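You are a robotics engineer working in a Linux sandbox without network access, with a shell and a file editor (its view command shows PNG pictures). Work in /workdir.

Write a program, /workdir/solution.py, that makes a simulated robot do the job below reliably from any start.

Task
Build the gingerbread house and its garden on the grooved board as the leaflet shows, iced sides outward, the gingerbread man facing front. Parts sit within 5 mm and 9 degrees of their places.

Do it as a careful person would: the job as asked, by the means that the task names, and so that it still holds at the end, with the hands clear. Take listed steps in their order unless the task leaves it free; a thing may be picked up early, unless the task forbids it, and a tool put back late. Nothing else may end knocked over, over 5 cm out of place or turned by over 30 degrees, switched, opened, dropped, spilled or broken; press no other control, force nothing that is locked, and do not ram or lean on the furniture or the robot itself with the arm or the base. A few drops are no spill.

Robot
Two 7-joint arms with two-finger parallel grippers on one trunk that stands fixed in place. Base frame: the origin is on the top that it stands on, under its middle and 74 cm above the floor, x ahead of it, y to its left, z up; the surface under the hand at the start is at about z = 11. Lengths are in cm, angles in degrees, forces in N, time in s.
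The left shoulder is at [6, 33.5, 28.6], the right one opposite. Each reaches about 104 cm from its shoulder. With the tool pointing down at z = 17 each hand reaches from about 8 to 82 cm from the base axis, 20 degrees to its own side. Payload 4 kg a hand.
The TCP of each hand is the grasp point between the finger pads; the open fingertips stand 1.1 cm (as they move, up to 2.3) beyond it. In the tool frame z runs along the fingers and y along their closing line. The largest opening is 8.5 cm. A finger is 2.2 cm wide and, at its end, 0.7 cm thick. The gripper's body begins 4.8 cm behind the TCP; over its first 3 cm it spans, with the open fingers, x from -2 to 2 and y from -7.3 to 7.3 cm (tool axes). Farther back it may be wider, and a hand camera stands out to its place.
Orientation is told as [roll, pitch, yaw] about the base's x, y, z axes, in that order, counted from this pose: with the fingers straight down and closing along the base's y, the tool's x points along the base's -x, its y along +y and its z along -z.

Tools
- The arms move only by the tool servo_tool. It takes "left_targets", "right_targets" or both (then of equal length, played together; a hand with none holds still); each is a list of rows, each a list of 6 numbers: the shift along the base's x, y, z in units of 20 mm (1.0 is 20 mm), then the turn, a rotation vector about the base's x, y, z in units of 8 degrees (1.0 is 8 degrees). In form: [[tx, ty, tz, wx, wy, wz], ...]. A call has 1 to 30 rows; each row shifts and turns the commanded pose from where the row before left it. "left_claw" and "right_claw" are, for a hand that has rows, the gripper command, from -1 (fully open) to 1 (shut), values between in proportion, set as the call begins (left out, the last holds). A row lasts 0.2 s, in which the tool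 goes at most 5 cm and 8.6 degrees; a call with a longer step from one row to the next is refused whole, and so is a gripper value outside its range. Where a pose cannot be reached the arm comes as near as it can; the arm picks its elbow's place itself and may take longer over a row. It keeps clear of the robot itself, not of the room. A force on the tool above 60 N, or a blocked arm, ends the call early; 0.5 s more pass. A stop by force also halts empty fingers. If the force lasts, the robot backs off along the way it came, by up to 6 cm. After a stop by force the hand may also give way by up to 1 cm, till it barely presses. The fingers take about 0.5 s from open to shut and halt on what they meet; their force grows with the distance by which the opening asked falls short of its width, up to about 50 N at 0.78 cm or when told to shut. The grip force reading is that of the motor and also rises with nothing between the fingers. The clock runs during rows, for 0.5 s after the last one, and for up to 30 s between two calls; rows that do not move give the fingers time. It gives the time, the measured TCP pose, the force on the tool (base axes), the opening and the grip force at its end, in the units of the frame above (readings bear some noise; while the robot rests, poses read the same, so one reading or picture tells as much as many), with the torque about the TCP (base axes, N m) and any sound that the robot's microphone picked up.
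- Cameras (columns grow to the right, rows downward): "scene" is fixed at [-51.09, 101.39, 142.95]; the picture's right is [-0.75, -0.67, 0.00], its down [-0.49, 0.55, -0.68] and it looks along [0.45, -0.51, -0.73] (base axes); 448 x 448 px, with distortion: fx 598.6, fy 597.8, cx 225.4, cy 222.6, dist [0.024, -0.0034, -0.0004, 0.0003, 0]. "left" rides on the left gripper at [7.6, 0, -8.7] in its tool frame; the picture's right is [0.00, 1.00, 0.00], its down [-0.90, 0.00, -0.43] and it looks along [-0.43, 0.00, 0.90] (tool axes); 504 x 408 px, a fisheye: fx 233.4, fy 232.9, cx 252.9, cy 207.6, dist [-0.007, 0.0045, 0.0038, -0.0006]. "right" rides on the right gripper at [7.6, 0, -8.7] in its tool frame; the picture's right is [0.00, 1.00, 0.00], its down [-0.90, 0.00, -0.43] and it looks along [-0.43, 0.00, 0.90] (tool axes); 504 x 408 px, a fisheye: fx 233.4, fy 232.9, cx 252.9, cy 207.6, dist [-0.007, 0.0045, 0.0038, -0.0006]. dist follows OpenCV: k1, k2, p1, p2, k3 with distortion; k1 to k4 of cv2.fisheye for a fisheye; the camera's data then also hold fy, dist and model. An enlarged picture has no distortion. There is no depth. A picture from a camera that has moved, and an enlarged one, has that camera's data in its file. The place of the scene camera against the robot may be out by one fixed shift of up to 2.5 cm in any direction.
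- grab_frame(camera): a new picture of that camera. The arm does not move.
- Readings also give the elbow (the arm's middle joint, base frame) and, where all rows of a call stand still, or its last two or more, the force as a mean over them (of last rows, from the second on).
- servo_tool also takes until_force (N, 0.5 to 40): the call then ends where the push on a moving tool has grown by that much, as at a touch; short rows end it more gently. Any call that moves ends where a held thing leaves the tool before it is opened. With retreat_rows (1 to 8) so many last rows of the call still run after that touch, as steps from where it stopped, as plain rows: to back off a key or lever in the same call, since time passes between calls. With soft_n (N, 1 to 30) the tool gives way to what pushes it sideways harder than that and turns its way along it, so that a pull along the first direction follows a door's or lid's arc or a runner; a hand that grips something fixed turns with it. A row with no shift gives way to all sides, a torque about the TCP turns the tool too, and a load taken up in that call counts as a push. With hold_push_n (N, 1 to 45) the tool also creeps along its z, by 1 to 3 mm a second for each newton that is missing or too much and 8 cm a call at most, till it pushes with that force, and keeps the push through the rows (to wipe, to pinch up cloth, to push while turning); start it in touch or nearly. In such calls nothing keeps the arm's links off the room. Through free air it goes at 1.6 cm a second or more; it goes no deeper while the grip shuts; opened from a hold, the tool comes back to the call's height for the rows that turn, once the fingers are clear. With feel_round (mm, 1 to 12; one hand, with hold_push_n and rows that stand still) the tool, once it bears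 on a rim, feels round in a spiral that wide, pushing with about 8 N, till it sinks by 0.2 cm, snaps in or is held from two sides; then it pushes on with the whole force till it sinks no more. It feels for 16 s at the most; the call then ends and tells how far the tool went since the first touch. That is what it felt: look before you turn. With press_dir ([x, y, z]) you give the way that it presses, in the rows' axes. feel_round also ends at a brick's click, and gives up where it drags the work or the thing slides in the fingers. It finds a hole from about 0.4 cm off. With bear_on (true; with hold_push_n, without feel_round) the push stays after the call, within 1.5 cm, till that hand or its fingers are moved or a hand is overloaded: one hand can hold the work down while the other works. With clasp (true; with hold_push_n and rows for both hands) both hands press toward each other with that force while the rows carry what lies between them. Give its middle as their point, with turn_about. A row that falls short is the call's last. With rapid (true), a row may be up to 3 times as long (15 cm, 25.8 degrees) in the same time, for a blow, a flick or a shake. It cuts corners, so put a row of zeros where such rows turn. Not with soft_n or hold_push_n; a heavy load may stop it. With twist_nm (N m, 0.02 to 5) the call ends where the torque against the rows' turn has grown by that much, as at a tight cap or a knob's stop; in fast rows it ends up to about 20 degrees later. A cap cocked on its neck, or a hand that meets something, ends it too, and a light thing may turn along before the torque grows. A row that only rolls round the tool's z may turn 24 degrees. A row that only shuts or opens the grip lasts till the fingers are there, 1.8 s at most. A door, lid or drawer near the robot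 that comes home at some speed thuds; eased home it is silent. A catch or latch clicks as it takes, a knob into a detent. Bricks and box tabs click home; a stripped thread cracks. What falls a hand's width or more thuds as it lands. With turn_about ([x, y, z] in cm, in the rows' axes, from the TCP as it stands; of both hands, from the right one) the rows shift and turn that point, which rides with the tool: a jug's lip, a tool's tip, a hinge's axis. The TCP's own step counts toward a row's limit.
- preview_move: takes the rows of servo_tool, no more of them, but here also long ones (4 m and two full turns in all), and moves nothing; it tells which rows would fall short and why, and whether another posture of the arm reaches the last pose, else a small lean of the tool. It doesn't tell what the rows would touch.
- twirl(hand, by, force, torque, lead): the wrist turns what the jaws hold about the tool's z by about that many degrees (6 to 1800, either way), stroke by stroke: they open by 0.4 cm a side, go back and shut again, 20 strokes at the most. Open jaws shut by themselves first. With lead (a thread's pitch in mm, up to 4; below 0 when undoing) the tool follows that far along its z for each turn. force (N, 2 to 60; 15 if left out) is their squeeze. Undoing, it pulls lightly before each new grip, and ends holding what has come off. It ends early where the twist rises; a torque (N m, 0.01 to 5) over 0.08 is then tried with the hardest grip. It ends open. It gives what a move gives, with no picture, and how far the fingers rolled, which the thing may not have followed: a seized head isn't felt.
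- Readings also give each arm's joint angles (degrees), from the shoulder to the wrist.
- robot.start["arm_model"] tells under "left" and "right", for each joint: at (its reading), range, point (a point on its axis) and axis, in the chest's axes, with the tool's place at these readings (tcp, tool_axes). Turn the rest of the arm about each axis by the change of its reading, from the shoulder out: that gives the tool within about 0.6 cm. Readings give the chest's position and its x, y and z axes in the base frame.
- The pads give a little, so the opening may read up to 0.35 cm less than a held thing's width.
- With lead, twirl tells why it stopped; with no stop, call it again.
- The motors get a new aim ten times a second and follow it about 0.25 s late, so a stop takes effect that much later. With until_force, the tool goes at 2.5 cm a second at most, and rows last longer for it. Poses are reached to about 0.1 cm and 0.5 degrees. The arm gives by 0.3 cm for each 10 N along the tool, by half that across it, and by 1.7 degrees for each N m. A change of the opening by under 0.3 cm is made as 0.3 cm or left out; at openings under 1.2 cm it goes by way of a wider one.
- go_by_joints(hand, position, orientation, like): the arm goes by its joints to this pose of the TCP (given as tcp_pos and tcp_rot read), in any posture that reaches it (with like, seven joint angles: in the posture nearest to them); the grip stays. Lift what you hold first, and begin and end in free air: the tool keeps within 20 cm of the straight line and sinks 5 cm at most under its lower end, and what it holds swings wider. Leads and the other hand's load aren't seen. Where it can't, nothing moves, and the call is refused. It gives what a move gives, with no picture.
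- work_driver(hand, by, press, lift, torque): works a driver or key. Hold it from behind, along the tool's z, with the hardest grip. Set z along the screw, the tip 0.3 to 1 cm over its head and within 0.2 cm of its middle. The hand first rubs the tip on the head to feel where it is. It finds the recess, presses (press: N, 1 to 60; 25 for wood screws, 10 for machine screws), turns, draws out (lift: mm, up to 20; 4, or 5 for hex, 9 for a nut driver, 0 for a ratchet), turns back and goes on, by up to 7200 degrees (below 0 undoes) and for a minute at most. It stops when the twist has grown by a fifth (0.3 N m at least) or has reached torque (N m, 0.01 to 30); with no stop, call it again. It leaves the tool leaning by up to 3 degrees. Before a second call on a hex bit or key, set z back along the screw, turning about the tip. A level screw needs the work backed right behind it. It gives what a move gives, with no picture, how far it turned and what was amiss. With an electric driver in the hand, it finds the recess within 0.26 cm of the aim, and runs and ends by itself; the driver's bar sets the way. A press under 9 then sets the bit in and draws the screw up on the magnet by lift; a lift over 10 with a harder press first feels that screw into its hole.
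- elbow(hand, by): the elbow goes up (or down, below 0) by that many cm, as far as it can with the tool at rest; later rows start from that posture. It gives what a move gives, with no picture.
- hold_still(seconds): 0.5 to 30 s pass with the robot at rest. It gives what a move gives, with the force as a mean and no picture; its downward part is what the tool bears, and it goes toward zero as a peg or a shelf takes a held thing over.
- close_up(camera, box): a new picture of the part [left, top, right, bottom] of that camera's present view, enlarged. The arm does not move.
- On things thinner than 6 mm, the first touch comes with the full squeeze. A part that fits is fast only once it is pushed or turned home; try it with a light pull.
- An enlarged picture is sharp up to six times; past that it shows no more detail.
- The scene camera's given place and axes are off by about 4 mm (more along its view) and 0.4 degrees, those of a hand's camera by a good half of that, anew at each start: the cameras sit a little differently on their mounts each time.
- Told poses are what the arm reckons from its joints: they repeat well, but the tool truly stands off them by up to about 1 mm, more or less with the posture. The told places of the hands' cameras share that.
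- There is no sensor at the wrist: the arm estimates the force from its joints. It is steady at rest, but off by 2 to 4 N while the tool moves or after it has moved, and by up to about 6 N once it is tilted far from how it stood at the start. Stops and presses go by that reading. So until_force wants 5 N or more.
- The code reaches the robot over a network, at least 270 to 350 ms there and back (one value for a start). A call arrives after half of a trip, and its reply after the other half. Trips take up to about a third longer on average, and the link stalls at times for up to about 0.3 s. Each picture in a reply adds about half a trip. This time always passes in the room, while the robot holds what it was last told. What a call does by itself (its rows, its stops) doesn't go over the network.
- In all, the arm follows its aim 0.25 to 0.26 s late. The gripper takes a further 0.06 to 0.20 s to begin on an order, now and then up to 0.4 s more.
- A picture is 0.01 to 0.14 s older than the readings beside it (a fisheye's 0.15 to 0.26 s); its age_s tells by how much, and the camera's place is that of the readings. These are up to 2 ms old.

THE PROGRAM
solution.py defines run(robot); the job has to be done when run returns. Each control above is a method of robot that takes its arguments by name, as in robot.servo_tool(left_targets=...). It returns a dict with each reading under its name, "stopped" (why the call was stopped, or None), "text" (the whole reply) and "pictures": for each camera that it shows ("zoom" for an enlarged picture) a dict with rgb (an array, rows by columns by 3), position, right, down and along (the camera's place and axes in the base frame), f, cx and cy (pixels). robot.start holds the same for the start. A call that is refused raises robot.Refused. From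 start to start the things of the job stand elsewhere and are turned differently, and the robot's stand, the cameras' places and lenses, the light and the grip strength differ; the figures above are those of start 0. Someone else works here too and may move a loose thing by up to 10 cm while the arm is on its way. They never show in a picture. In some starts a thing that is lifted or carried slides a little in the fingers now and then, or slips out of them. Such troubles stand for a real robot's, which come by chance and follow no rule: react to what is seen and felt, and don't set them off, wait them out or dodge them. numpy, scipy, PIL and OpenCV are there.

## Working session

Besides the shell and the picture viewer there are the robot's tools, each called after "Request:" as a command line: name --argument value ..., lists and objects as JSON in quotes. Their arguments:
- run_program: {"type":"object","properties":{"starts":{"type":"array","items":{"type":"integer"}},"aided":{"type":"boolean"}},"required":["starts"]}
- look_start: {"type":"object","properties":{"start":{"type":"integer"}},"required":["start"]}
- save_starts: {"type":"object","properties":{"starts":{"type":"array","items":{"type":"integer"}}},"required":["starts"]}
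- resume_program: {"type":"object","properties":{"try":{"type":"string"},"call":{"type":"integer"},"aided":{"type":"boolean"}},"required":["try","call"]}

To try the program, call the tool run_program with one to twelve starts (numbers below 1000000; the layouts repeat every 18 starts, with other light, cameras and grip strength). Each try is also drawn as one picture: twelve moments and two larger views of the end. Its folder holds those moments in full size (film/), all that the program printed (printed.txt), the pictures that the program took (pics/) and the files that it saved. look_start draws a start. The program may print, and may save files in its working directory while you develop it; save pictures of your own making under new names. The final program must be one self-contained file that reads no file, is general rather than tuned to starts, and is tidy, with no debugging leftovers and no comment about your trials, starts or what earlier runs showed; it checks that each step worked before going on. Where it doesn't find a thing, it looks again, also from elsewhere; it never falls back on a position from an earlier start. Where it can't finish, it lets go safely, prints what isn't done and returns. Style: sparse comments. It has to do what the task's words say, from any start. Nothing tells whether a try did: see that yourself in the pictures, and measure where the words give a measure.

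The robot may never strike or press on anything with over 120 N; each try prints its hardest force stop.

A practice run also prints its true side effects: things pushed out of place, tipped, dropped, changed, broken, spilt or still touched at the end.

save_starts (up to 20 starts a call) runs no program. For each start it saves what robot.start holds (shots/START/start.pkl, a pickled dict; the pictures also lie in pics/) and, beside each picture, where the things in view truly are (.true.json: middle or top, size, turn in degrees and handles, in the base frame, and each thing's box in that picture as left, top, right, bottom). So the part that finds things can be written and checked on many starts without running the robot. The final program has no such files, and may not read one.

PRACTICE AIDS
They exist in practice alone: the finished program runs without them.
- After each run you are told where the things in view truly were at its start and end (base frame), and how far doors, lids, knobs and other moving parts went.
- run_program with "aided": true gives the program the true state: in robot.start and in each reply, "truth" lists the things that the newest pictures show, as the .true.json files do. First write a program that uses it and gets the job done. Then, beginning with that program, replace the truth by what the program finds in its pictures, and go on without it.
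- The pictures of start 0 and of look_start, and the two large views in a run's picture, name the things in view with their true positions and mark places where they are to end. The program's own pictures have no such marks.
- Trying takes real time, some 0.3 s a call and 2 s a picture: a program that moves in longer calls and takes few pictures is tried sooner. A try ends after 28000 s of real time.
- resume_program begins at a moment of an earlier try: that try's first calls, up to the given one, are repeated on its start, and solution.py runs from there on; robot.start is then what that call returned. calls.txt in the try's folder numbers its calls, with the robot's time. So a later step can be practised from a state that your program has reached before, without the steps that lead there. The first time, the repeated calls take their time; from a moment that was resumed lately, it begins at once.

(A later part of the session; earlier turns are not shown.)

View /workdir/dev/a.png

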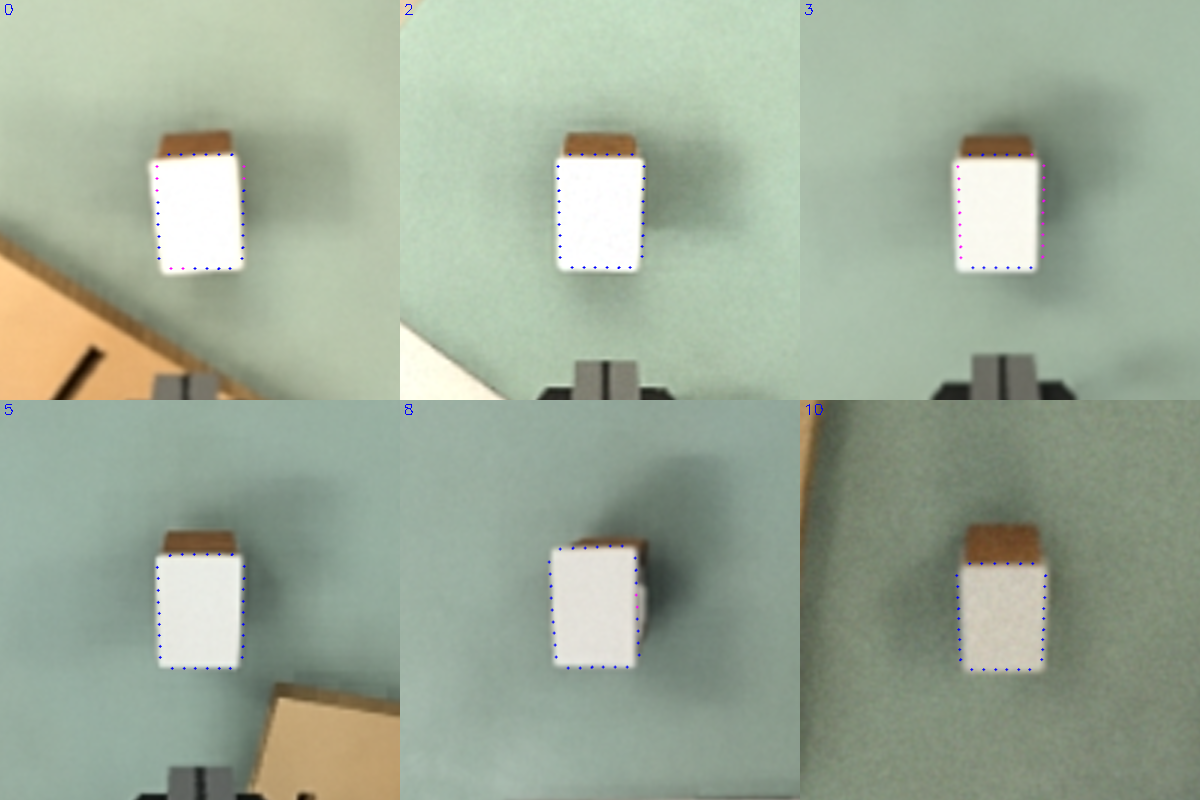

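```bash
cd /workdir; wc -l src/* dev/*; ls runs 2>/dev/null || ls
```

```text
     114 src/m0_geom.py
     228 src/m1_shapes.py
     195 src/m2_vision.py
     166 src/m3_arm.py
      91 src/m4_scene.py
     271 src/m5_plan.py
     230 src/m6_job.py
    5307 dev/a.png
    3465 dev/b.png
      64 dev/base.py
   15648 dev/c.png
      17 dev/core.py
       4 dev/f.sh
      15 dev/kin.py
       0 dev/layouts.json
      17 dev/lg.py
   10010 dev/m_left0.png
    9892 dev/m_left1.png
   10408 dev/m_right0.png
   10468 dev/m_right1.png
    9888 dev/m_scene0.png
    9045 dev/m_scene1.png
       2 dev/mk.sh
      10 dev/mont.py
      17 dev/rect.py
      43 dev/replay.py
     418 dev/scenes.pkl
      18 dev/survey.py
      22 dev/t1.py
      24 dev/t10.py
       9 dev/t2.py
       7 dev/t3.py
      23 dev/t4.py
      11 dev/t5.py
      32 dev/t6.py
      22 dev/t7.py
      10 dev/t8.py
      19 dev/t9.py
      25 dev/u1.py
      45 dev/u2.py
      15 dev/u3.py
      39 dev/u4.py
      12 dev/u5.py
      27 dev/u6.py
      21 dev/u7.py
       5 dev/u8.py
      22 dev/v1.py
      17 dev/v2.py
       8 dev/v3.py
       9 dev/v4.py
      62 dev/wrap.py
      27 dev/x1.py
      31 dev/x2.py
      19 dev/x3.py
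      36 dev/x4.py
      43 dev/x5.py
      26 dev/x6.py
   86719 total
002_start1
003_start11
004_start11
005_start11
006_start11
007_start0
007_start1
007_start14
007_start15
007_start6
007_start7
008_start11
008_start12
008_start17
008_start5
009_start11
009_start17
010_start0
010_start1
010_start10
010_start11
010_start2
010_start3
010_start4
010_start5
010_start6
010_start7
010_start8
010_start9
011_start12
011_start13
011_start14
011_start15
011_start16
011_start17
012_start0
012_start11
012_start3
013_start0
013_start10
013_start11
013_start16
013_start2
013_start3
013_start5
013_start8
```

```bash
cd /workdir; cat src/m0_geom.py src/m1_shapes.py
```

```text
"""Builds the gingerbread house and its garden. Lengths are in cm, poses are 4x4 matrices."""
import itertools
from collections import Counter, namedtuple
from functools import cache, cached_property

import cv2
import numpy as np
from scipy.optimize import least_squares
from scipy.spatial.transform import Rotation

HANDS = ("left", "right")
OTHER = {"left": "right", "right": "left"}
SIDE = {"left": 1.0, "right": -1.0}


class Trouble(Exception):
    """A step did not work."""


# ---------------------------------------------------------------- geometry

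def rodrigues(vector):
    return cv2.Rodrigues(np.asarray(vector, float))[0]


def rotvec(matrix):
    sine = np.array([matrix[2, 1] - matrix[1, 2], matrix[0, 2] - matrix[2, 0], matrix[1, 0] - matrix[0, 1]]) / 2
    size, cosine = np.linalg.norm(sine), (np.trace(matrix[:3, :3]) - 1) / 2
    if cosine < -0.99:
        return Rotation.from_matrix(matrix[:3, :3]).as_rotvec()
    return sine * np.arctan2(size, cosine) / max(size, 1e-15)


def frame(rotation, position):
    pose = np.eye(4)
    pose[:3, :3], pose[:3, 3] = rotation, position
    return pose


def shift(x=0.0, y=0.0, z=0.0):
    return frame(np.eye(3), (x, y, z))


def turn(axis, degrees):
    return frame(rodrigues(np.eye(3)["xyz".index(axis)] * np.radians(degrees)), 0.0)


def nudge(six):
    return frame(rodrigues(six[3:]), six[:3])


def inverse(pose):
    return frame(pose[:3, :3].T, -pose[:3, :3].T @ pose[:3, 3])


def carry(pose, points):
    return np.asarray(points, float) @ pose[:3, :3].T + pose[:3, 3]


def difference(a, b):
    """Shift and turn from pose a to pose b, in a's axes."""
    step = inverse(a) @ b
    return np.r_[step[:3, 3], rotvec(step)]


def stride(a, b):
    """Shift and turn from pose a to pose b, in the base's axes."""
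    return np.r_[b[:3, 3] - a[:3, 3], rotvec(b[:3, :3] @ a[:3, :3].T)]


def blend(a, b, fraction):
    step = stride(a, b) * fraction
    return frame(rodrigues(step[3:]) @ a[:3, :3], a[:3, 3] + step[:3])


def lifted(pose, z):
    return shift(z=max(0.0, z - pose[2, 3])) @ pose


def unit(vectors):
    return vectors / (np.linalg.norm(vectors, axis=-1, keepdims=True) + 1e-12)


def heading(pose):
    return np.degrees(np.arctan2(pose[1, 0], pose[0, 0]))


def level(pose, z=0.0):
    return shift(pose[0, 3], pose[1, 3], z) @ turn("z", heading(pose))


def wrap(degrees):
    return (degrees + 180.0) % 360.0 - 180.0


def rectangle(x0, x1, y0, y1):
    return [(x0, y0), (x1, y0), (x1, y1), (x0, y1)]


def circle(radius, x=0.0, y=0.0, corners=20):
    angles = np.arange(corners) * 2 * np.pi / corners
    return np.c_[x + radius * np.cos(angles), y + radius * np.sin(angles)]


def mirrored(half):
    return list(half) + [(-x, y) for x, y in reversed(half) if x]


def spread(a, b, spacing, inset=0.0):
    length = np.linalg.norm(b - a)
    inset = min(inset, 0.45 * length)
    count = max(1, round((length - 2 * inset) / spacing))
    along = inset + (np.arange(count) + 0.5) / count * (length - 2 * inset)
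    return a + along[:, None] * (b - a) / length


# ---------------------------------------------------------------- shapes

FLAT, UPRIGHT, SIDEWAYS = np.eye(4), turn("x", 90), turn("z", 90) @ turn("x", 90)


def prism(ring, low, high, place):
    """The two ends, the side normals and the axis of a prism."""
    ring = np.array(ring, float)
    if cv2.contourArea(np.float32(ring), True) < 0:
        ring = ring[::-1]
    lower, upper = (carry(place, np.c_[ring, np.full(len(ring), z)]) for z in (low, high))
    return lower, upper, unit(np.cross(np.roll(lower, -1, 0) - lower, place[:3, 2])), place[:3, 2]


def edges(prisms):
    for lower, upper, sides, axis in prisms:
        for i in range(len(lower)):
            yield lower[i - 1], lower[i], sides[i - 1], -axis
            yield upper[i - 1], upper[i], sides[i - 1], axis
            if np.cross(sides[i - 1], sides[i]) @ axis > 0:
                yield lower[i], upper[i], sides[i - 1], sides[i]


def faces(prisms):
    """Polygons that cover the prisms, with sides short enough to bend in a fisheye."""
    for lower, upper, _, _ in prisms:
        for ring in (lower, upper, *np.stack([lower, np.roll(lower, -1, 0), np.roll(upper, -1, 0), upper], 1)):
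            yield np.concatenate([np.linspace(a, b, 1 + int(np.linalg.norm(b - a) / 2.5), endpoint=False)
                                  for a, b in zip(ring, np.roll(ring, -1, 0))])


class Shape:
    """A solid made of prisms, each given as (ring, low, high, placement). The first one has the colour."""

    def __init__(self, parts, colour="biscuit"):
        self.parts, self.colour = parts, colour
        self.prisms = [prism(*part) for part in parts]
        self.corners = np.concatenate([np.r_[lower, upper] for lower, upper, _, _ in self.prisms])
        self.middle = (self.corners.min(0) + self.corners.max(0)) / 2
        self.radius = np.linalg.norm(self.corners - self.middle, axis=1).max()
        self.marks = self.corners

    def miss(self, a, b):
        """How far the solid's points are apart at most between two poses."""
        return np.linalg.norm(carry(a, self.marks) - carry(b, self.marks), axis=1).max()

    @cached_property
    def faces(self):
        return list(faces(self.prisms))

    @property
    def cover(self):
        """The faces that can hide its own outline."""
        return self.faces

    @cached_property
    def cloud(self):
        points = np.concatenate([self.corners] + [spread(a, b, 0.7) for a, b, _, _ in edges(self.prisms)])
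        return points[np.unique(np.round(points / 0.25), axis=0, return_index=True)[1]]

    @cached_property
    def planes(self):
        hulls = [prism(cv2.convexHull(np.float32(ring))[:, 0], *rest) for ring, *rest in self.parts]
        normals = [np.r_[sides, [-axis, axis]] for _, _, sides, axis in hulls]
        anchors = np.concatenate([np.r_[lower, lower[:1], upper[:1]] for lower, upper, _, _ in hulls])
        starts = np.cumsum([0] + [len(n) for n in normals[:-1]])
        normals = np.concatenate(normals)
        return normals.T, (normals * anchors).sum(1), starts

    def gap(self, points):
        """A lower bound of the points' distance from the convex hulls of the prisms."""
        normals, offsets, starts = self.planes
        near = points[((points > self.corners.min(0) - 2) & (points < self.corners.max(0) + 2)).all(1)]
        return np.maximum.reduceat(near @ normals - offsets, starts, axis=1).min(initial=2.0)

    @cached_property
    def samples(self):
        return np.array([np.r_[p, unit(b - a), first, second] for a, b, first, second in edges(self.prisms[:1])
                         for p in spread(a, b, 0.25, 0.15)])

    def outline(self, eye):
        """Points, directions and outward normals of the edges that are in silhouette from eye."""
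        points, along, first, second = np.split(self.samples, 4, axis=1)
        sight = eye - points
        keep = ((first * sight).sum(1) > 0) != ((second * sight).sum(1) > 0)
        return points[keep], along[keep], (first + second)[keep]


class Slab(Shape):
    """A flat block, known by the rims of its top and of the holes in it."""
    cover = ()

    def __init__(self, ring, height, colour, holes=(), islands=()):
        super().__init__([(ring, 0.0, height, FLAT)], colour)
        rims = []
        for rings, sign, spacing in (([ring], 1, 0.4), (islands, 1, 0.35), (holes, -1, 0.3)):
            for _, top, sides, _ in (prism(each, 0.0, height, FLAT) for each in rings):
                for a, b, side in zip(top, np.roll(top, -1, 0), sides):
                    rims += [np.r_[p, unit(b - a), sign * side] for p in spread(a, b, spacing, 0.2)]
        self.rims = np.array(rims)

    def outline(self, eye):
        return np.split(self.rims, 3, axis=1)


class Post(Shape):
    """A stick with red bands and a red head, which is given as (radius, height) pairs."""

    def __init__(self, stem, bands, head):
        widest = max(head)[0]
        super().__init__([(circle(0.9 * widest, corners=10), head[1][1], head[-2][1], FLAT),
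                          (circle(stem, corners=8), 0.0, head[-1][1], FLAT)], "red")
        self.stem, self.bands, self.marks = stem, bands, np.outer([0.0, head[-1][1]], [0.0, 0.0, 1.0])
        self.head = np.concatenate([np.c_[circle(r, corners=36), np.full(36, z)] for r, z in head])

    @cached_property
    def cover(self):
        return list(faces(self.prisms[:1]))

    def outline(self, eye):
        up, sight = np.array([0.0, 0.0, 1.0]), unit(eye - self.head.mean(0))
        side = unit(np.cross(up, sight))
        near = np.cross(side, up)
        rows = [np.r_[self.head[np.argmax(self.head @ outward)], np.cross(outward, sight), outward]
                for outward in circle(1.0) @ [side, np.cross(sight, side)]]
        for (low, high), sign in itertools.product(self.bands, (-1, 1)):
            rows += [np.r_[sign * self.stem * side + z * up, up, sign * side] for z in np.linspace(low, high, 5)[1:4]]
            rows.append(np.r_[self.stem * near + (high if sign > 0 else low) * up, side, sign * up])
        return np.split(np.array(rows), 3, axis=1)


THICK, GROOVE, TOP, SEAT = 0.7, 0.76, 1.8, 0.6
WIDEST, TIP = 8.5, 2.35


def plate(half_outline):
    """x runs along a plate and z up from its foot; its iced side looks toward -y."""
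    return Shape([(mirrored(half_outline), -THICK / 2, THICK / 2, UPRIGHT)])


def slot(x, y, length, width=GROOVE):
    return rectangle(x - length / 2, x + length / 2, y - width / 2, y + width / 2)


def box(x0, x1, y0, y1, z0, z1):
    return rectangle(x0, x1, y0, y1), z0, z1, FLAT


def rod(radius, low, high):
    return circle(radius, corners=12), low, high, FLAT


BOARD = Slab(
    slot(0, 0, 29, 25), TOP, "white",
    holes=[slot(0, 4.5, 11.06, 12.04), slot(-2.2, -3.39, GROOVE, 2.86), slot(4.2, -6.0, 3.46)]
    + [ring for s in (-1, 1)
       for ring in (slot(s * 10.6, -4.8, 3.06), slot(s * 8.5, -10.8, 7.26), circle(0.5, s * 2.7, -10.8, 10))],
    islands=[slot(0, 4.5, 9.54, 10.52)])
RACK = Shape([box(-9.95, 9.95, -17.45, 2.45, 0.0, 1.6)])
LEAFLET = Shape([([(0.0, 0.0), (18.5, 0.0), (18.5, 26.8), (17.6, 26.8)], -21.2, 21.2, SIDEWAYS)])
MAST = Shape([rod(5.1, 0.0, 6.0), box(-10.0, 7.5, -3.2, 3.2, 6.0, 13.0), rod(2.5, 13.0, 60.0)])
COLUMN = Shape([rod(4.9, 0.0, 20.0), rod(7.2, 20.0, 34.0)])
SURROUNDINGS = Shape([box(-40.0, 40.0, -72.0, -62.0, 0.0, 70.0)])
UPPER_ARM = Shape([rod(5.5, 0.0, 42.0)])

TIERS = [(3.1, 0.0), (1.75, 2.38), (2.5, 2.38), (1.2, 4.58), (1.9, 4.58)]
EAVES = [(5.5, 0.0), (5.5, 5.3), (7.0, 6.3), (7.75, 7.1), (7.2, 7.65), (6.65, 6.95), (0.0, 12.5)]
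SHAPES = {
    "wall": plate([(5.25, 0.0), (5.25, 7.4)]),
    "plain gable": plate(EAVES),
    "doorway gable": plate([(0.0, 5.7), (0.7, 5.7), (1.4, 4.8), (1.4, 0.0)] + EAVES),
    "door": plate([(1.4, 0.0), (1.4, 4.4), (0.7, 5.3)]),
    "lower tree": plate([(1.5, 0.0), (1.5, 1.3)] + [(x, z + 1.3) for x, z in TIERS]
                        + [(0.65, 7.8), (0.38, 7.6), (0.38, 4.9)]),
    "upper tree": plate([(0.38, 3.5), (0.38, 0.3), (0.58, 0.0)] + TIERS + [(0.0, 8.0)]),
    "fence": plate([(3.6, 0.0), (3.6, 3.4), (2.88, 4.2), (2.16, 3.4), (1.44, 4.2), (0.72, 3.4), (0.0, 4.2)]),
    "man": plate([(1.7, 0.0), (1.7, 1.25), (1.05, 3.8), (2.0, 3.9), (2.3, 4.4), (2.0, 4.9), (0.6, 5.2),
                  (1.0, 5.7), (1.0, 6.45), (0.5, 7.0)]),
    "roof": Shape([box(-4.35, 4.35, -7.5, 7.5, 0.0, THICK), rod(1.05, THICK, 2.3)]),
    "chimney": Shape([(mirrored([(0.0, 1.4), (1.7, 0.0), (1.9, 0.0), (1.9, 3.8)]), -1.3, 1.3, UPRIGHT),
                      box(-2.0, 2.0, -1.4, 1.4, 3.8, 4.3)]),
    "post": Post(0.45, [(1.4, 1.8), (2.2, 2.6), (3.0, 3.4)],
                 [(0.5, 4.0), (0.75, 4.4), (0.84, 4.8), (0.84, 5.4), (0.75, 5.8), (0.55, 6.15), (0.25, 6.3)]),
}
TOPS = {
    "rack": Slab(slot(0, -7.5, 19.9, 19.9), 1.6, "biscuit"),
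    "leaflet": Slab(slot(0, 8.5, 42.0, 17.0), 0.2, "red"),
    "roof": Slab(slot(0, 0, 8.7, 15.0), THICK, "biscuit"),
    "chimney": Slab(slot(0, 0, 4.0, 2.8), 4.3, "white"),
    "post": Slab(circle(0.85, corners=12), 5.2, "red"),
}


def drawn_back(opening):
    """How far the fingertips are drawn back from where they are when shut."""
    return 1.2 * (opening / WIDEST) ** 2.7


@cache
def gripper(opening, whole=True):
    """The hand in the tool frame; without whole, only what its own camera sees of it."""
    half, back = opening / 2, drawn_back(opening)
    parts = [(mirrored([(1.6, -5.0), (4.3, -8.3), (4.3, -10.0)]), -1.85, 1.85, SIDEWAYS)]
    for side in (-1, 1):
        knuckle = [(half + 0.2, 1.45), (half + 1.5, 1.45), (half + 3.3, 2.1), (half + 3.7, 2.7), (half + 0.2, 3.3)]
        links = [(half + 3.7, 2.7 + back), (6.5 + 0.25 * half, 6.4 + 0.65 * half),
                 (6.2 + 0.2 * half, 7.3 + 0.6 * half), (3.0, 6.0 + 0.6 * half), (half + 0.2, 3.3 + back)]
        for ring, lift, width in ((rectangle(half, half + 0.7, -TIP, 1.5), back, 1.1),
                                  (rectangle(half, half + 1.4, -1.7, 2.0), back, 0.8),
                                  (knuckle, back, 1.45), (links, 0.0, 1.85)):
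            parts.append(([(side * y, -h - lift) for y, h in ring], -width, width, SIDEWAYS))
    if whole:
        parts += [rod(4.1, -31.0, -10.0), box(3.5, 9.9, -1.5, 1.5, -12.5, -8.4),
                  box(-5.7, -3.0, -1.6, 1.6, -12.5, -8.3), box(3.0, 8.2, -4.6, 4.6, -18.0, -13.2)]
    return Shape(parts)


def clearance(shape, pose, others):
    """The least gap between a shape and others, which are (shape, pose) pairs; 2 cm counts as free."""
    least, middle = 2.0, carry(pose, shape.middle)
    for other, place in others:
        if np.linalg.norm(carry(place, other.middle) - middle) < shape.radius + other.radius + least:
            relative = inverse(pose) @ place
            least = min(least, shape.gap(carry(relative, other.cloud)),
                        other.gap(carry(inverse(relative), shape.cloud)))
    return least
```

```bash
cd /workdir; cat src/m2_vision.py src/m3_arm.py src/m4_scene.py
```

```text
# ---------------------------------------------------------------- vision

MOUNT = shift(7.57, 0.0, -8.73) @ turn("y", -25.49) @ turn("z", 90)

COLOURS = {
    "white": lambda r, g, b: np.minimum(np.minimum(r, g), b),
    "biscuit": lambda r, g, b: (2 * r - g - b) / (r + g + b + 0.12),
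    "red": lambda r, g, b: (r - 2 * g + b) / (r + g + b + 0.12),
}


class View:
    """A picture with its lens and the place of its camera."""

    def __init__(self, picture, mount=MOUNT):
        axes = np.transpose([picture[key] for key in ("right", "down", "along")])
        self.tool = frame(Rotation.from_matrix(axes).as_matrix(), picture["position"]) @ inverse(MOUNT)
        self.pose = self.tool @ mount
        self.rgb = np.float32(picture["rgb"]) / 255
        self.size = np.array(self.rgb.shape[1::-1])
        self.focal = np.array([picture["f"], picture.get("fy", picture["f"])])
        self.centre = np.array([picture["cx"], picture["cy"]]) - 0.5
        self.fisheye = picture["dist"] if picture.get("model") == "fisheye" else None
        self.rim = np.full(self.rgb.shape[:2], self.fisheye is not None, np.uint8)
        cv2.circle(self.rim, self.centre.astype(int).tolist(), self.size[0] // 2 - 8, 0, -1)
        self.hidden, self.own, self.layers = self.rim, [], {}

    def project(self, points):
        local = (points - self.pose[:3, 3]) @ self.pose[:3, :3]
        if self.fisheye is None:
            return local[..., :2] / np.maximum(local[..., 2:], 0.5) * self.focal + self.centre
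        radius = np.linalg.norm(local[..., :2], axis=-1, keepdims=True) + 1e-9
        angle = np.arctan2(radius, local[..., 2:])
        bent = angle * np.polyval([*self.fisheye[::-1], 1.0], np.minimum(angle, 1.3) ** 2)
        return local[..., :2] / radius * bent * self.focal + self.centre

    def scale(self, points):
        """Pixels to the centimetre at the points."""
        return self.focal[0] / np.linalg.norm(points - self.pose[:3, 3], axis=-1)

    def layer(self, colour):
        if colour not in self.layers:
            self.layers[colour] = COLOURS[colour](*cv2.split(cv2.GaussianBlur(self.rgb, (0, 0), 0.8)))
        return self.layers[colour]

    def paint(self, polygons, pose):
        mask = np.zeros_like(self.rim)
        points = carry(pose, np.concatenate(polygons))
        ahead = (points - self.pose[:3, 3]) @ self.pose[:3, 2] > 1.0
        pixels = np.round(np.clip(self.project(points), -4000, 4000) * 8).astype(np.int32)
        ends = np.cumsum([len(polygon) for polygon in polygons])
        for first, last in zip([0, *ends], ends):
            if ahead[first:last].any():
                cv2.fillPoly(mask, [pixels[first:last][ahead[first:last]]], 1, shift=3)
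        return mask

    def hide(self, solids, margin=3):
        """Leaves out the robot and the solids, which are (shape, pose) pairs, from now on."""
        mask = self.rim.copy()
        for shape, pose in [*self.own, *solids]:
            mask |= self.paint(shape.faces, pose)
        self.hidden = cv2.dilate(mask, np.ones((2 * margin + 1, 2 * margin + 1), np.uint8))
        return self

    def free(self, pixels):
        x, y = np.round(np.clip(pixels, 0, self.size - 1)).astype(int).T
        return ((pixels > 3) & (pixels < self.size - 4)).all(-1) & (self.hidden[y, x] == 0).T


def sample(image, pixels):
    pixels = np.float32(pixels)
    return cv2.remap(image, pixels[..., 0], pixels[..., 1], cv2.INTER_LINEAR, borderMode=cv2.BORDER_REPLICATE)


def visible_outline(view, shape, pose, floor=-1.0):
    """Outline points above the floor that the view can show, their pixels and outward pixel normals."""
    points, along, outward = shape.outline(carry(inverse(pose), view.pose[:3, 3]))
    pixels = view.project(carry(pose, points))
    tangent = unit(view.project(carry(pose, points + 0.01 * along)) - pixels)
    normal = np.c_[-tangent[:, 1], tangent[:, 0]]
    normal *= np.sign(((view.project(carry(pose, points + 0.01 * outward)) - pixels) * normal).sum(1))[:, None]
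    keep = view.free(pixels) & (carry(pose, points)[:, 2] > floor)
    if keep.any() and shape.cover:
        keep &= sample(view.paint(shape.cover, pose), (pixels + 2.5 * normal)[None])[0] == 0
    return points[keep], pixels[keep], normal[keep]


def edge_offsets(image, pixels, normal, reach):
    """How far along each normal the image falls most steeply, and by how much."""
    steps = np.arange(-np.ceil(reach) - 2, np.ceil(reach) + 2.1, 0.5)
    profile = sample(image, pixels[:, None] + steps[None, :, None] * normal[:, None])
    fall, steps = profile[:, :-6] - profile[:, 6:], steps[3:-3]
    best = np.argmax(fall * np.exp(-0.35 * (steps / reach) ** 2), axis=1)
    rows, inner = np.arange(len(best)), np.clip(best, 1, len(steps) - 2)
    before, peak, after = (fall[rows, inner + k] for k in (-1, 0, 1))
    fraction = np.clip(0.5 * (before - after) / np.minimum(before - 2 * peak + after, -1e-6), -1.5, 1.5)
    return steps[inner] + 0.5 * fraction, np.where(best == inner, peak, 0.0)


Fit = namedtuple("Fit", "pose expected found share covariance")


def fit(shape, pose, views, doubt, reaches, prior=None, floor=-1.0):
    """Fits the shape's outline to the views' edges, which are sought within each of the reaches in turn.

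    doubt is that of the prior pose, in cm and degrees along the shape's axes. Blur makes edges swell,
    so each view's swell is fitted too.
    """
    prior = pose if prior is None else prior
    stiffness = 1.0 / np.r_[doubt[:3], np.radians(doubt[3:]), np.full(len(views), 0.3)]
    probes = [np.eye(4)] + [nudge(1e-4 * axis) for axis in np.eye(6)]
    swell = np.zeros(len(views))
    for reach in reaches:
        matches = []
        for index, view in enumerate(views):
            points, pixels, normal = visible_outline(view, shape, pose, floor)
            if len(points):
                width = max(2.0, reach * view.scale(carry(pose, shape.middle)))
                offset, contrast = edge_offsets(view.layer(shape.colour), pixels, normal, width)
                weight = np.clip((contrast - 0.04) / 0.1, 0.0, 1.0)
                matches.append((index, points, normal, (pixels * normal).sum(1) + offset, weight, width))
        for _ in range(4):
            rows, errors = [np.diag(stiffness)], [-stiffness * np.r_[difference(prior, pose), swell]]
            expected = found = 0
            for index, points, normal, goal, weight, width in matches:
                values = (views[index].project(np.array([carry(pose @ p, points) for p in probes])) * normal).sum(2)
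                error = goal - values[0] - swell[index]
                trust = np.sqrt(weight) / (1 + (error / max(0.8, 0.3 * width)) ** 2) / 1.5
                slopes = np.c_[(values[1:] - values[0]).T / 1e-4, np.eye(len(views))[[index] * len(points)]]
                rows.append(slopes * trust[:, None])
                errors.append(error * trust)
                expected += len(points)
                found += int(((np.abs(error) < max(1.2, 0.6 * width)) & (weight > 0.3)).sum())
            system = np.vstack(rows)
            covariance = np.linalg.inv(system.T @ system)
            step = covariance @ system.T @ np.concatenate(errors)
            pose, swell = pose @ nudge(step[:6]), swell + step[6:]
    return Fit(pose, expected, found, found / max(expected, 1), covariance[:6, :6])


def search(slab, views, region, yaws, count=1, cell=0.4):
    """The best level poses for the slab's top in a region (x0, x1, y0, y1), as (contrast, pose) pairs."""
    border = np.ceil(slab.radius + np.abs(slab.middle[:2]).max())
    xs, ys = (np.arange(low - border, high + border, cell) for low, high in np.reshape(region, (2, 2)))
    grid = np.stack(np.meshgrid(xs, ys, slab.rims[0, 2], indexing="ij"), -1)[:, :, 0]
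    total, weight = np.zeros((2, *grid.shape[:2]), np.float32)
    for view in views:
        pixels = view.project(grid)
        share = view.free(pixels) * view.scale(grid) ** 2
        total += share * sample(view.layer(slab.colour), pixels)
        weight += share
    seen = np.float32(weight > 0)
    image = total / np.maximum(weight, 1e-6)
    half = int(border / cell)
    scores = []
    for yaw in yaws:
        means = []
        for depth in (-0.55, 0.45):
            cells = np.round(carry(turn("z", yaw), slab.rims[:, :3] + depth * slab.rims[:, 6:]) / cell).astype(int)
            kernel = np.zeros((2 * half + 1, 2 * half + 1), np.float32)
            np.add.at(kernel, (cells[:, 0] + half, cells[:, 1] + half), 1 / len(cells))
            means.append([cv2.filter2D(layer, -1, kernel)[half:-half, half:-half] for layer in (image, seen)])
        (inside, inner), (outside, outer) = means
        contrast = inside / np.maximum(inner, 1e-3) - outside / np.maximum(outer, 1e-3)
        scores.append(contrast * np.clip(2 * np.minimum(inner, outer) - 0.6, 0.0, 1.0))
    best, which = np.max(scores, axis=0), np.argmax(scores, axis=0)
    found = []
    for _ in range(count):
        i, j = np.unravel_index(np.argmax(best), best.shape)
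        found.append((best[i, j], shift(xs[i + half], ys[j + half]) @ turn("z", yaws[which[i, j]])))
        cv2.circle(best, (int(j), int(i)), int(0.7 * slab.radius / cell), -1.0, -1)
    return found


def calibrate(views, board):
    """The cameras' true mounts and the board's pose, from each hand's views of the board."""
    sightings = []
    for index, hand in enumerate(HANDS):
        for view in views[hand]:
            seen = fit(BOARD, board, [view], [1, 1, 1, 1, 1, 2], [1.0, 0.6, 0.4, 0.25, 0.2])
            if seen.found > 100 and seen.share > 0.6:
                noise = seen.covariance + np.diag(np.repeat([0.04, 0.0015], 3) ** 2)
                weights = np.linalg.inv(np.linalg.cholesky(noise))
                sightings.append((index, view.tool, inverse(view.pose) @ seen.pose, weights))
    doubt = np.r_[np.tile(np.repeat([0.2, 0.005], 3), 2), 2.0, 2.0, 0.03, 0.0007, 0.0007, 0.1]

    def errors(x):
        *mounts, place = (base @ nudge(six) for base, six in zip((MOUNT, MOUNT, board), x.reshape(3, 6)))
        return np.concatenate([weights @ difference(place, tool @ mounts[index] @ seen)
                               for index, tool, seen, weights in sightings] + [x / doubt])

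    solution = least_squares(errors, np.zeros(18), x_scale=doubt).x.reshape(3, 6)
    return {hand: MOUNT @ nudge(six) for hand, six in zip(HANDS, solution)}, level(board @ nudge(solution[2]))


# ---------------------------------------------------------------- arms

DOWN = turn("y", 180)
BALL_RADII = np.array([5.0, 7.5, 7.5, 6.0] + [6.0] * 8)


def hand_at(position, yaw, lean=0.0):
    """A tool pose with the fingers down, then leaned so that its camera looks farther out."""
    return shift(*position) @ turn("z", yaw) @ turn("y", -lean) @ DOWN


def paced(keys, pace=1.0):
    """Poses a row apart along the keys, easing in and out."""
    steps = [stride(a, b) for a, b in zip(keys, keys[1:])]
    lengths = [max(np.linalg.norm(s[:3]) / 4.6, np.degrees(np.linalg.norm(s[3:])) / 8.0, 1e-6) for s in steps]
    marks = np.r_[0.0, np.cumsum(lengths)] / pace
    shares = np.ones(int(np.ceil(marks[-1] + 0.999)))
    shares[[0, -1]] = 0.5
    places = np.interp(np.cumsum(shares) / shares.sum() * marks[-1], marks, np.arange(len(keys)))
    starts = np.minimum(places.astype(int), len(keys) - 2)
    return [blend(keys[i], keys[i + 1], place - i) for i, place in zip(starts, places)]


class Arm:
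    """The kinematics of one arm, with joint angles in degrees."""

    def __init__(self, hand, start):
        model = start["arm_model"][hand]
        chest = frame(np.transpose(start["chest axes"]), start["chest position"])
        self.side, self.at, self.limits = SIDE[hand], np.array(model["at"]), np.array(model["range"])
        self.points = carry(chest, model["point"])
        self.axes = unit(np.array(model["axis"]) @ chest[:3, :3].T)
        self.tool = chest @ frame(Rotation.from_matrix(np.transpose(model["tool_axes"])).as_matrix(), model["tcp"])
        self.shoulder = self.points[1]
        self.links = np.linalg.norm(np.diff([*self.points[1::2], self.tool[:3, 3]], axis=0), axis=1)

    def forward(self, joints):
        motion, points, axes = np.eye(4), np.empty((7, 3)), np.empty((7, 3))
        for i, angle in enumerate(np.radians(joints - self.at)):
            points[i], axes[i] = carry(motion, self.points[i]), motion[:3, :3] @ self.axes[i]
            rotation = rodrigues(self.axes[i] * angle)
            motion = motion @ frame(rotation, self.points[i] - rotation @ self.points[i])
        return motion @ self.tool, points, axes

    def posture(self, tool):
        """Roughly the joint angles that reach the pose with the elbow at its highest."""
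        upper, fore, hand = self.links
        x, y, z = tool[:3, 3] - hand * tool[:3, 2] - self.shoulder
        bend = np.arccos(np.clip((x * x + y * y + z * z - upper ** 2 - fore ** 2) / (2 * upper * fore), -1, 1))
        swing = np.arctan2(y, x)
        pitch = np.arctan2(np.hypot(x, y), z) - np.arctan2(fore * np.sin(bend), upper + fore * np.cos(bend))
        wrist = (rodrigues([0, 0, swing]) @ rodrigues([0, pitch + bend, 0])).T @ tool[:3, :3] * [-1, -1, 1]
        roll, flex = np.arctan2(wrist[1, 2], wrist[0, 2]), np.arccos(np.clip(wrist[2, 2], -1, 1))
        twist = np.arctan2(wrist[2, 1], -wrist[2, 0])
        return np.degrees([-self.side * swing, pitch, 0.0, bend, self.side * roll, flex, self.side * twist])

    def slack(self, joints):
        """Degrees to the nearest joint limit, stretched elbow or straight wrist."""
        limits = np.minimum(joints - self.limits[:, 0], self.limits[:, 1] - joints).min()
        return min(limits, joints[3] - 15.0, abs(joints[5]) - 8.0)

    def toward(self, joints, goal):
        """The least change of the joints that reaches the goal, as the servo makes it."""
        for _ in range(2):
            tool, points, axes = self.forward(joints)
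            jacobian = np.vstack([np.cross(axes, tool[:3, 3] - points).T, axes.T])
            joints = joints + np.degrees(np.linalg.lstsq(jacobian, stride(tool, goal), rcond=None)[0])
        return joints

    def follow(self, joints, poses):
        """The postures along the poses, or None if the arm can't get through them."""
        trail = [joints]
        for goal in poses:
            trail.append(self.toward(trail[-1], goal))
            if self.slack(trail[-1]) < min(3.0, self.slack(joints)) or np.abs(trail[-1] - trail[-2]).max() > 35.0:
                return None
        return trail

    def sweep(self, joints, goal):
        """Poses from a posture to the goal that go round the arm's own base and unwind the wrist."""
        start, end = self.forward(joints)[0], self.toward(self.posture(goal), goal)
        poses = []
        for fraction in np.linspace(0.0, 1.0, 13)[1:-1]:
            poses.append(self.forward(joints + fraction * (end - joints))[0])
            poses[-1][2, 3] = start[2, 3] + fraction * (goal[2, 3] - start[2, 3])
        return poses + [goal]

    def links_in_view(self, joints):
        points = self.forward(joints)[1]
        along = unit(points[3] - points[1])
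        across = unit(np.cross(along, [1.0, 0.0, 0.01]))
        upper_arm = frame(np.c_[across, np.cross(along, across), along], points[1])
        return [(COLUMN, shift(*self.points[0, :2])), (UPPER_ARM, upper_arm)]

    def balls(self, joints):
        """Centres of the balls that cover the hand, the forearm and the upper arm."""
        tool, points, _ = self.forward(joints)
        hand = carry(tool, [(0, 0, -1), (0, 0, -8), (4, 0, -14), (0, 0, -23)])
        return np.r_[hand, np.linspace(points[5], points[3], 4), np.linspace(points[3], points[1], 5)[1:]]


class Rig:
    """The robot, moved by poses."""

    def __init__(self, robot):
        self.robot = robot
        self.arms = {hand: Arm(hand, robot.start) for hand in HANDS}
        self.lenses = {hand: View(robot.start["pictures"][hand]) for hand in HANDS}
        self.mounts = dict.fromkeys(HANDS, MOUNT)
        self.read(robot.start)

    def read(self, reply):
        self.stopped = reply["stopped"]
        self.joints, self.opening, self.squeeze = (
            {hand: np.array(reply[f"{hand}_{key}"]) for hand in HANDS}
            for key in ("joint angles", "opening", "gripper_force"))
        self.tools = {
            hand: frame(Rotation.from_euler("xyz", reply[f"{hand}_tcp_rot"], degrees=True).as_matrix(),
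                        reply[f"{hand}_tcp_pos"]) @ DOWN for hand in HANDS}

    def move(self, paths, openings=None, rest=0, **options):
        """Plays the hands' poses together, a row each, and then rests for so many rows."""
        openings = openings or {}
        count = max(map(len, paths.values()), default=0) + rest
        rows = {}
        for hand in {*paths, *openings}:
            poses = [self.tools[hand], *paths.get(hand, [])]
            poses += poses[-1:] * (count + 1 - len(poses))
            rows[hand] = np.array([stride(a, b) for a, b in zip(poses, poses[1:])]) / np.repeat([2, np.radians(8)], 3)
        options.update({f"{hand}_claw": float(1 - 2 * min(gap, WIDEST) / WIDEST) for hand, gap in openings.items()})
        for chunk in np.array_split(np.arange(count), -(-count // 30)):
            targets = {f"{hand}_targets": rows[hand][chunk].round(5).tolist() for hand in rows}
            self.read(self.robot.servo_tool(**targets, **options))
            options = {key: value for key, value in options.items() if not key.endswith("claw")}
            if self.stopped:
                break

    def jump(self, hand, tool):
        """Goes to the pose by the joints, which also brings the elbow back to the top."""
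        angles = Rotation.from_matrix((tool @ DOWN)[:3, :3]).as_euler("xyz", degrees=True)
        self.read(self.robot.go_by_joints(hand=hand, position=tool[:3, 3].tolist(), orientation=angles.tolist(),
                                          like=self.arms[hand].posture(tool).tolist()))

    def look(self, hand, points=None):
        """A picture of the hand's camera, enlarged to the points if they are given."""
        if points is None:
            picture = self.robot.grab_frame(camera=hand)["pictures"][hand]
        else:
            lens = self.lenses[hand]
            lens.pose = self.tools[hand] @ self.mounts[hand]
            pixels = lens.project(points)
            half = np.clip(np.ptp(pixels, axis=0).max() / 2 + 12, 42, 170)
            middle = np.clip((pixels.min(0) + pixels.max(0)) / 2, half, lens.size - half)
            window = np.r_[middle - half, middle + half].astype(int).tolist()
            picture = self.robot.close_up(camera=hand, box=window)["pictures"]["zoom"]
        view = View(picture, self.mounts[hand])
        self.tools[hand] = view.tool
        view.own = self.body(hand)
        return view.hide([])

    def body(self, camera):
        """The solids of the robot that can come into that hand's pictures."""
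        hands = [(gripper(round(float(self.opening[hand]), 1), hand != camera), self.tools[hand]) for hand in HANDS]
        return hands + [link for hand in HANDS for link in self.arms[hand].links_in_view(self.joints[hand])]


# ---------------------------------------------------------------- scene

ON_BOTH_RACKS = [("wall", 3.2, -5.0), ("lower tree", -4.6, -10.0), ("upper tree", 4.6, -10.0), ("fence", 4.0, -15.0)]
ON_RACK = {"left": [("doorway gable", 0.0, 0.0), ("door", -6.8, -5.0)] + ON_BOTH_RACKS,
           "right": [("plain gable", 0.0, 0.0), ("man", -6.2, -5.0)] + ON_BOTH_RACKS}
LOOSE = {"roof": 2, "chimney": 1, "post": 2}
LEAST_CONTRAST = {"roof": 0.14, "chimney": 0.2, "post": 0.14}
LEAST_SHARE = {"roof": 0.7, "chimney": 0.65, "post": 0.3}
STANDING = [1.0, 1.0, 0.03, 0.1, 0.1, 4.0]


class Part:
    def __init__(self, kind, pose, rack=None):
        self.kind, self.shape, self.pose, self.rack = kind, SHAPES[kind], pose, rack
        self.place = None


class Scene:
    """What stands where on the table."""

    def __init__(self, arms):
        self.robot = [(MAST, np.eye(4))] + [(COLUMN, shift(*arm.points[0, :2])) for arm in arms.values()]
        self.board, self.leaflet, self.racks, self.parts = None, None, {}, []

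    def part_solids(self, *without):
        return [(part.shape, part.pose) for part in self.parts if part not in without]

    def solids(self, *without):
        middle = shift(*self.table().reshape(2, 2).mean(1))
        fixed = [(BOARD, self.board), (LEAFLET, self.leaflet), (SURROUNDINGS, middle)]
        return self.robot + fixed + [(RACK, pose) for pose in self.racks.values()] + self.part_solids(*without)

    def table(self):
        x, y = np.mean([pose[:2, 3] for pose in self.racks.values()], axis=0)
        return np.array([x - 49.0, x + 31.0, y - 61.7, y + 61.7])

    def waiting(self, kind):
        return [part for part in self.parts if part.kind == kind and part.place is None]

    def missing(self, kind):
        return LOOSE[kind] - sum(part.kind == kind for part in self.parts)

    def find_fixtures(self, views):
        """Finds the board and the racks roughly; tells whether they were all seen."""
        (contrast, board), = search(BOARD, views, (10, 55, -30, 35), np.arange(-116.0, -63.0, 2.0))
        self.board = level(fit(BOARD, board, views, STANDING, [0.8, 0.5, 0.3]).pose)
        contrasts = [contrast]
        for hand in HANDS:
            x, y = self.board[:2, 3] + [10.0, SIDE[hand] * 30.0]
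            (contrast, self.racks[hand]), = search(
                TOPS["rack"], views, (x - 12, x + 12, y - 10, y + 10), np.arange(-96.0, -83.0, 3.0))
            contrasts.append(contrast)
        return min(contrasts) > 0.1

    def measure_fixtures(self, views):
        self.parts = [Part(kind, self.racks[hand] @ shift(-SIDE[hand] * outward, back, 0.4), hand)
                      for hand in HANDS for kind, outward, back in ON_RACK[hand]]
        for hand in HANDS:
            self.measure_rack(hand, views, STANDING, [1.0, 0.6, 0.4, 0.3])
        x0, x1, y0, y1 = self.table()
        for view in views:
            view.hide([(BOARD, self.board), *((RACK, pose) for pose in self.racks.values()), *self.part_solids()])
        region = (x1 - 30, x1 - 12, (y0 + y1) / 2 - 12, (y0 + y1) / 2 + 12)
        (_, self.leaflet), = search(TOPS["leaflet"], views, region, np.arange(-105.0, -74.0, 1.0))

    def measure_rack(self, hand, views, doubt, reaches):
        seen = fit(RACK, self.racks[hand], [view.hide(self.part_solids()) for view in views], doubt, reaches)
        if seen.found > 30 and seen.share > 0.5:
            change = level(seen.pose) @ inverse(self.racks[hand])
            self.racks[hand] = level(seen.pose)
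            for part in self.parts:
                if part.rack == hand:
                    part.pose = change @ part.pose

    def find_loose(self, kind, views, region, count):
        """Adds up to so many parts of that kind that stand in the region."""
        top, shape = TOPS[kind], TOPS[kind] if kind == "chimney" else SHAPES[kind]
        alike = [solid for solid in self.solids() if kind != "post" or solid[0] not in (BOARD, RACK, MAST)]
        for view in views:
            view.hide(alike, 1)
        yaws = np.arange(0.0, 180.0, {"roof": 6.0, "chimney": 15.0, "post": 180.0}[kind])
        found = []
        for contrast, pose in search(top, views, region, yaws, count + 3):
            if contrast > LEAST_CONTRAST[kind] and len(found) < count:
                seen = fit(shape, pose, views, STANDING, [0.7, 0.4, 0.25])
                if seen.found >= 12 and seen.share > LEAST_SHARE[kind]:
                    found.append(Part(kind, level(seen.pose)))
        self.parts += found
        return found
```

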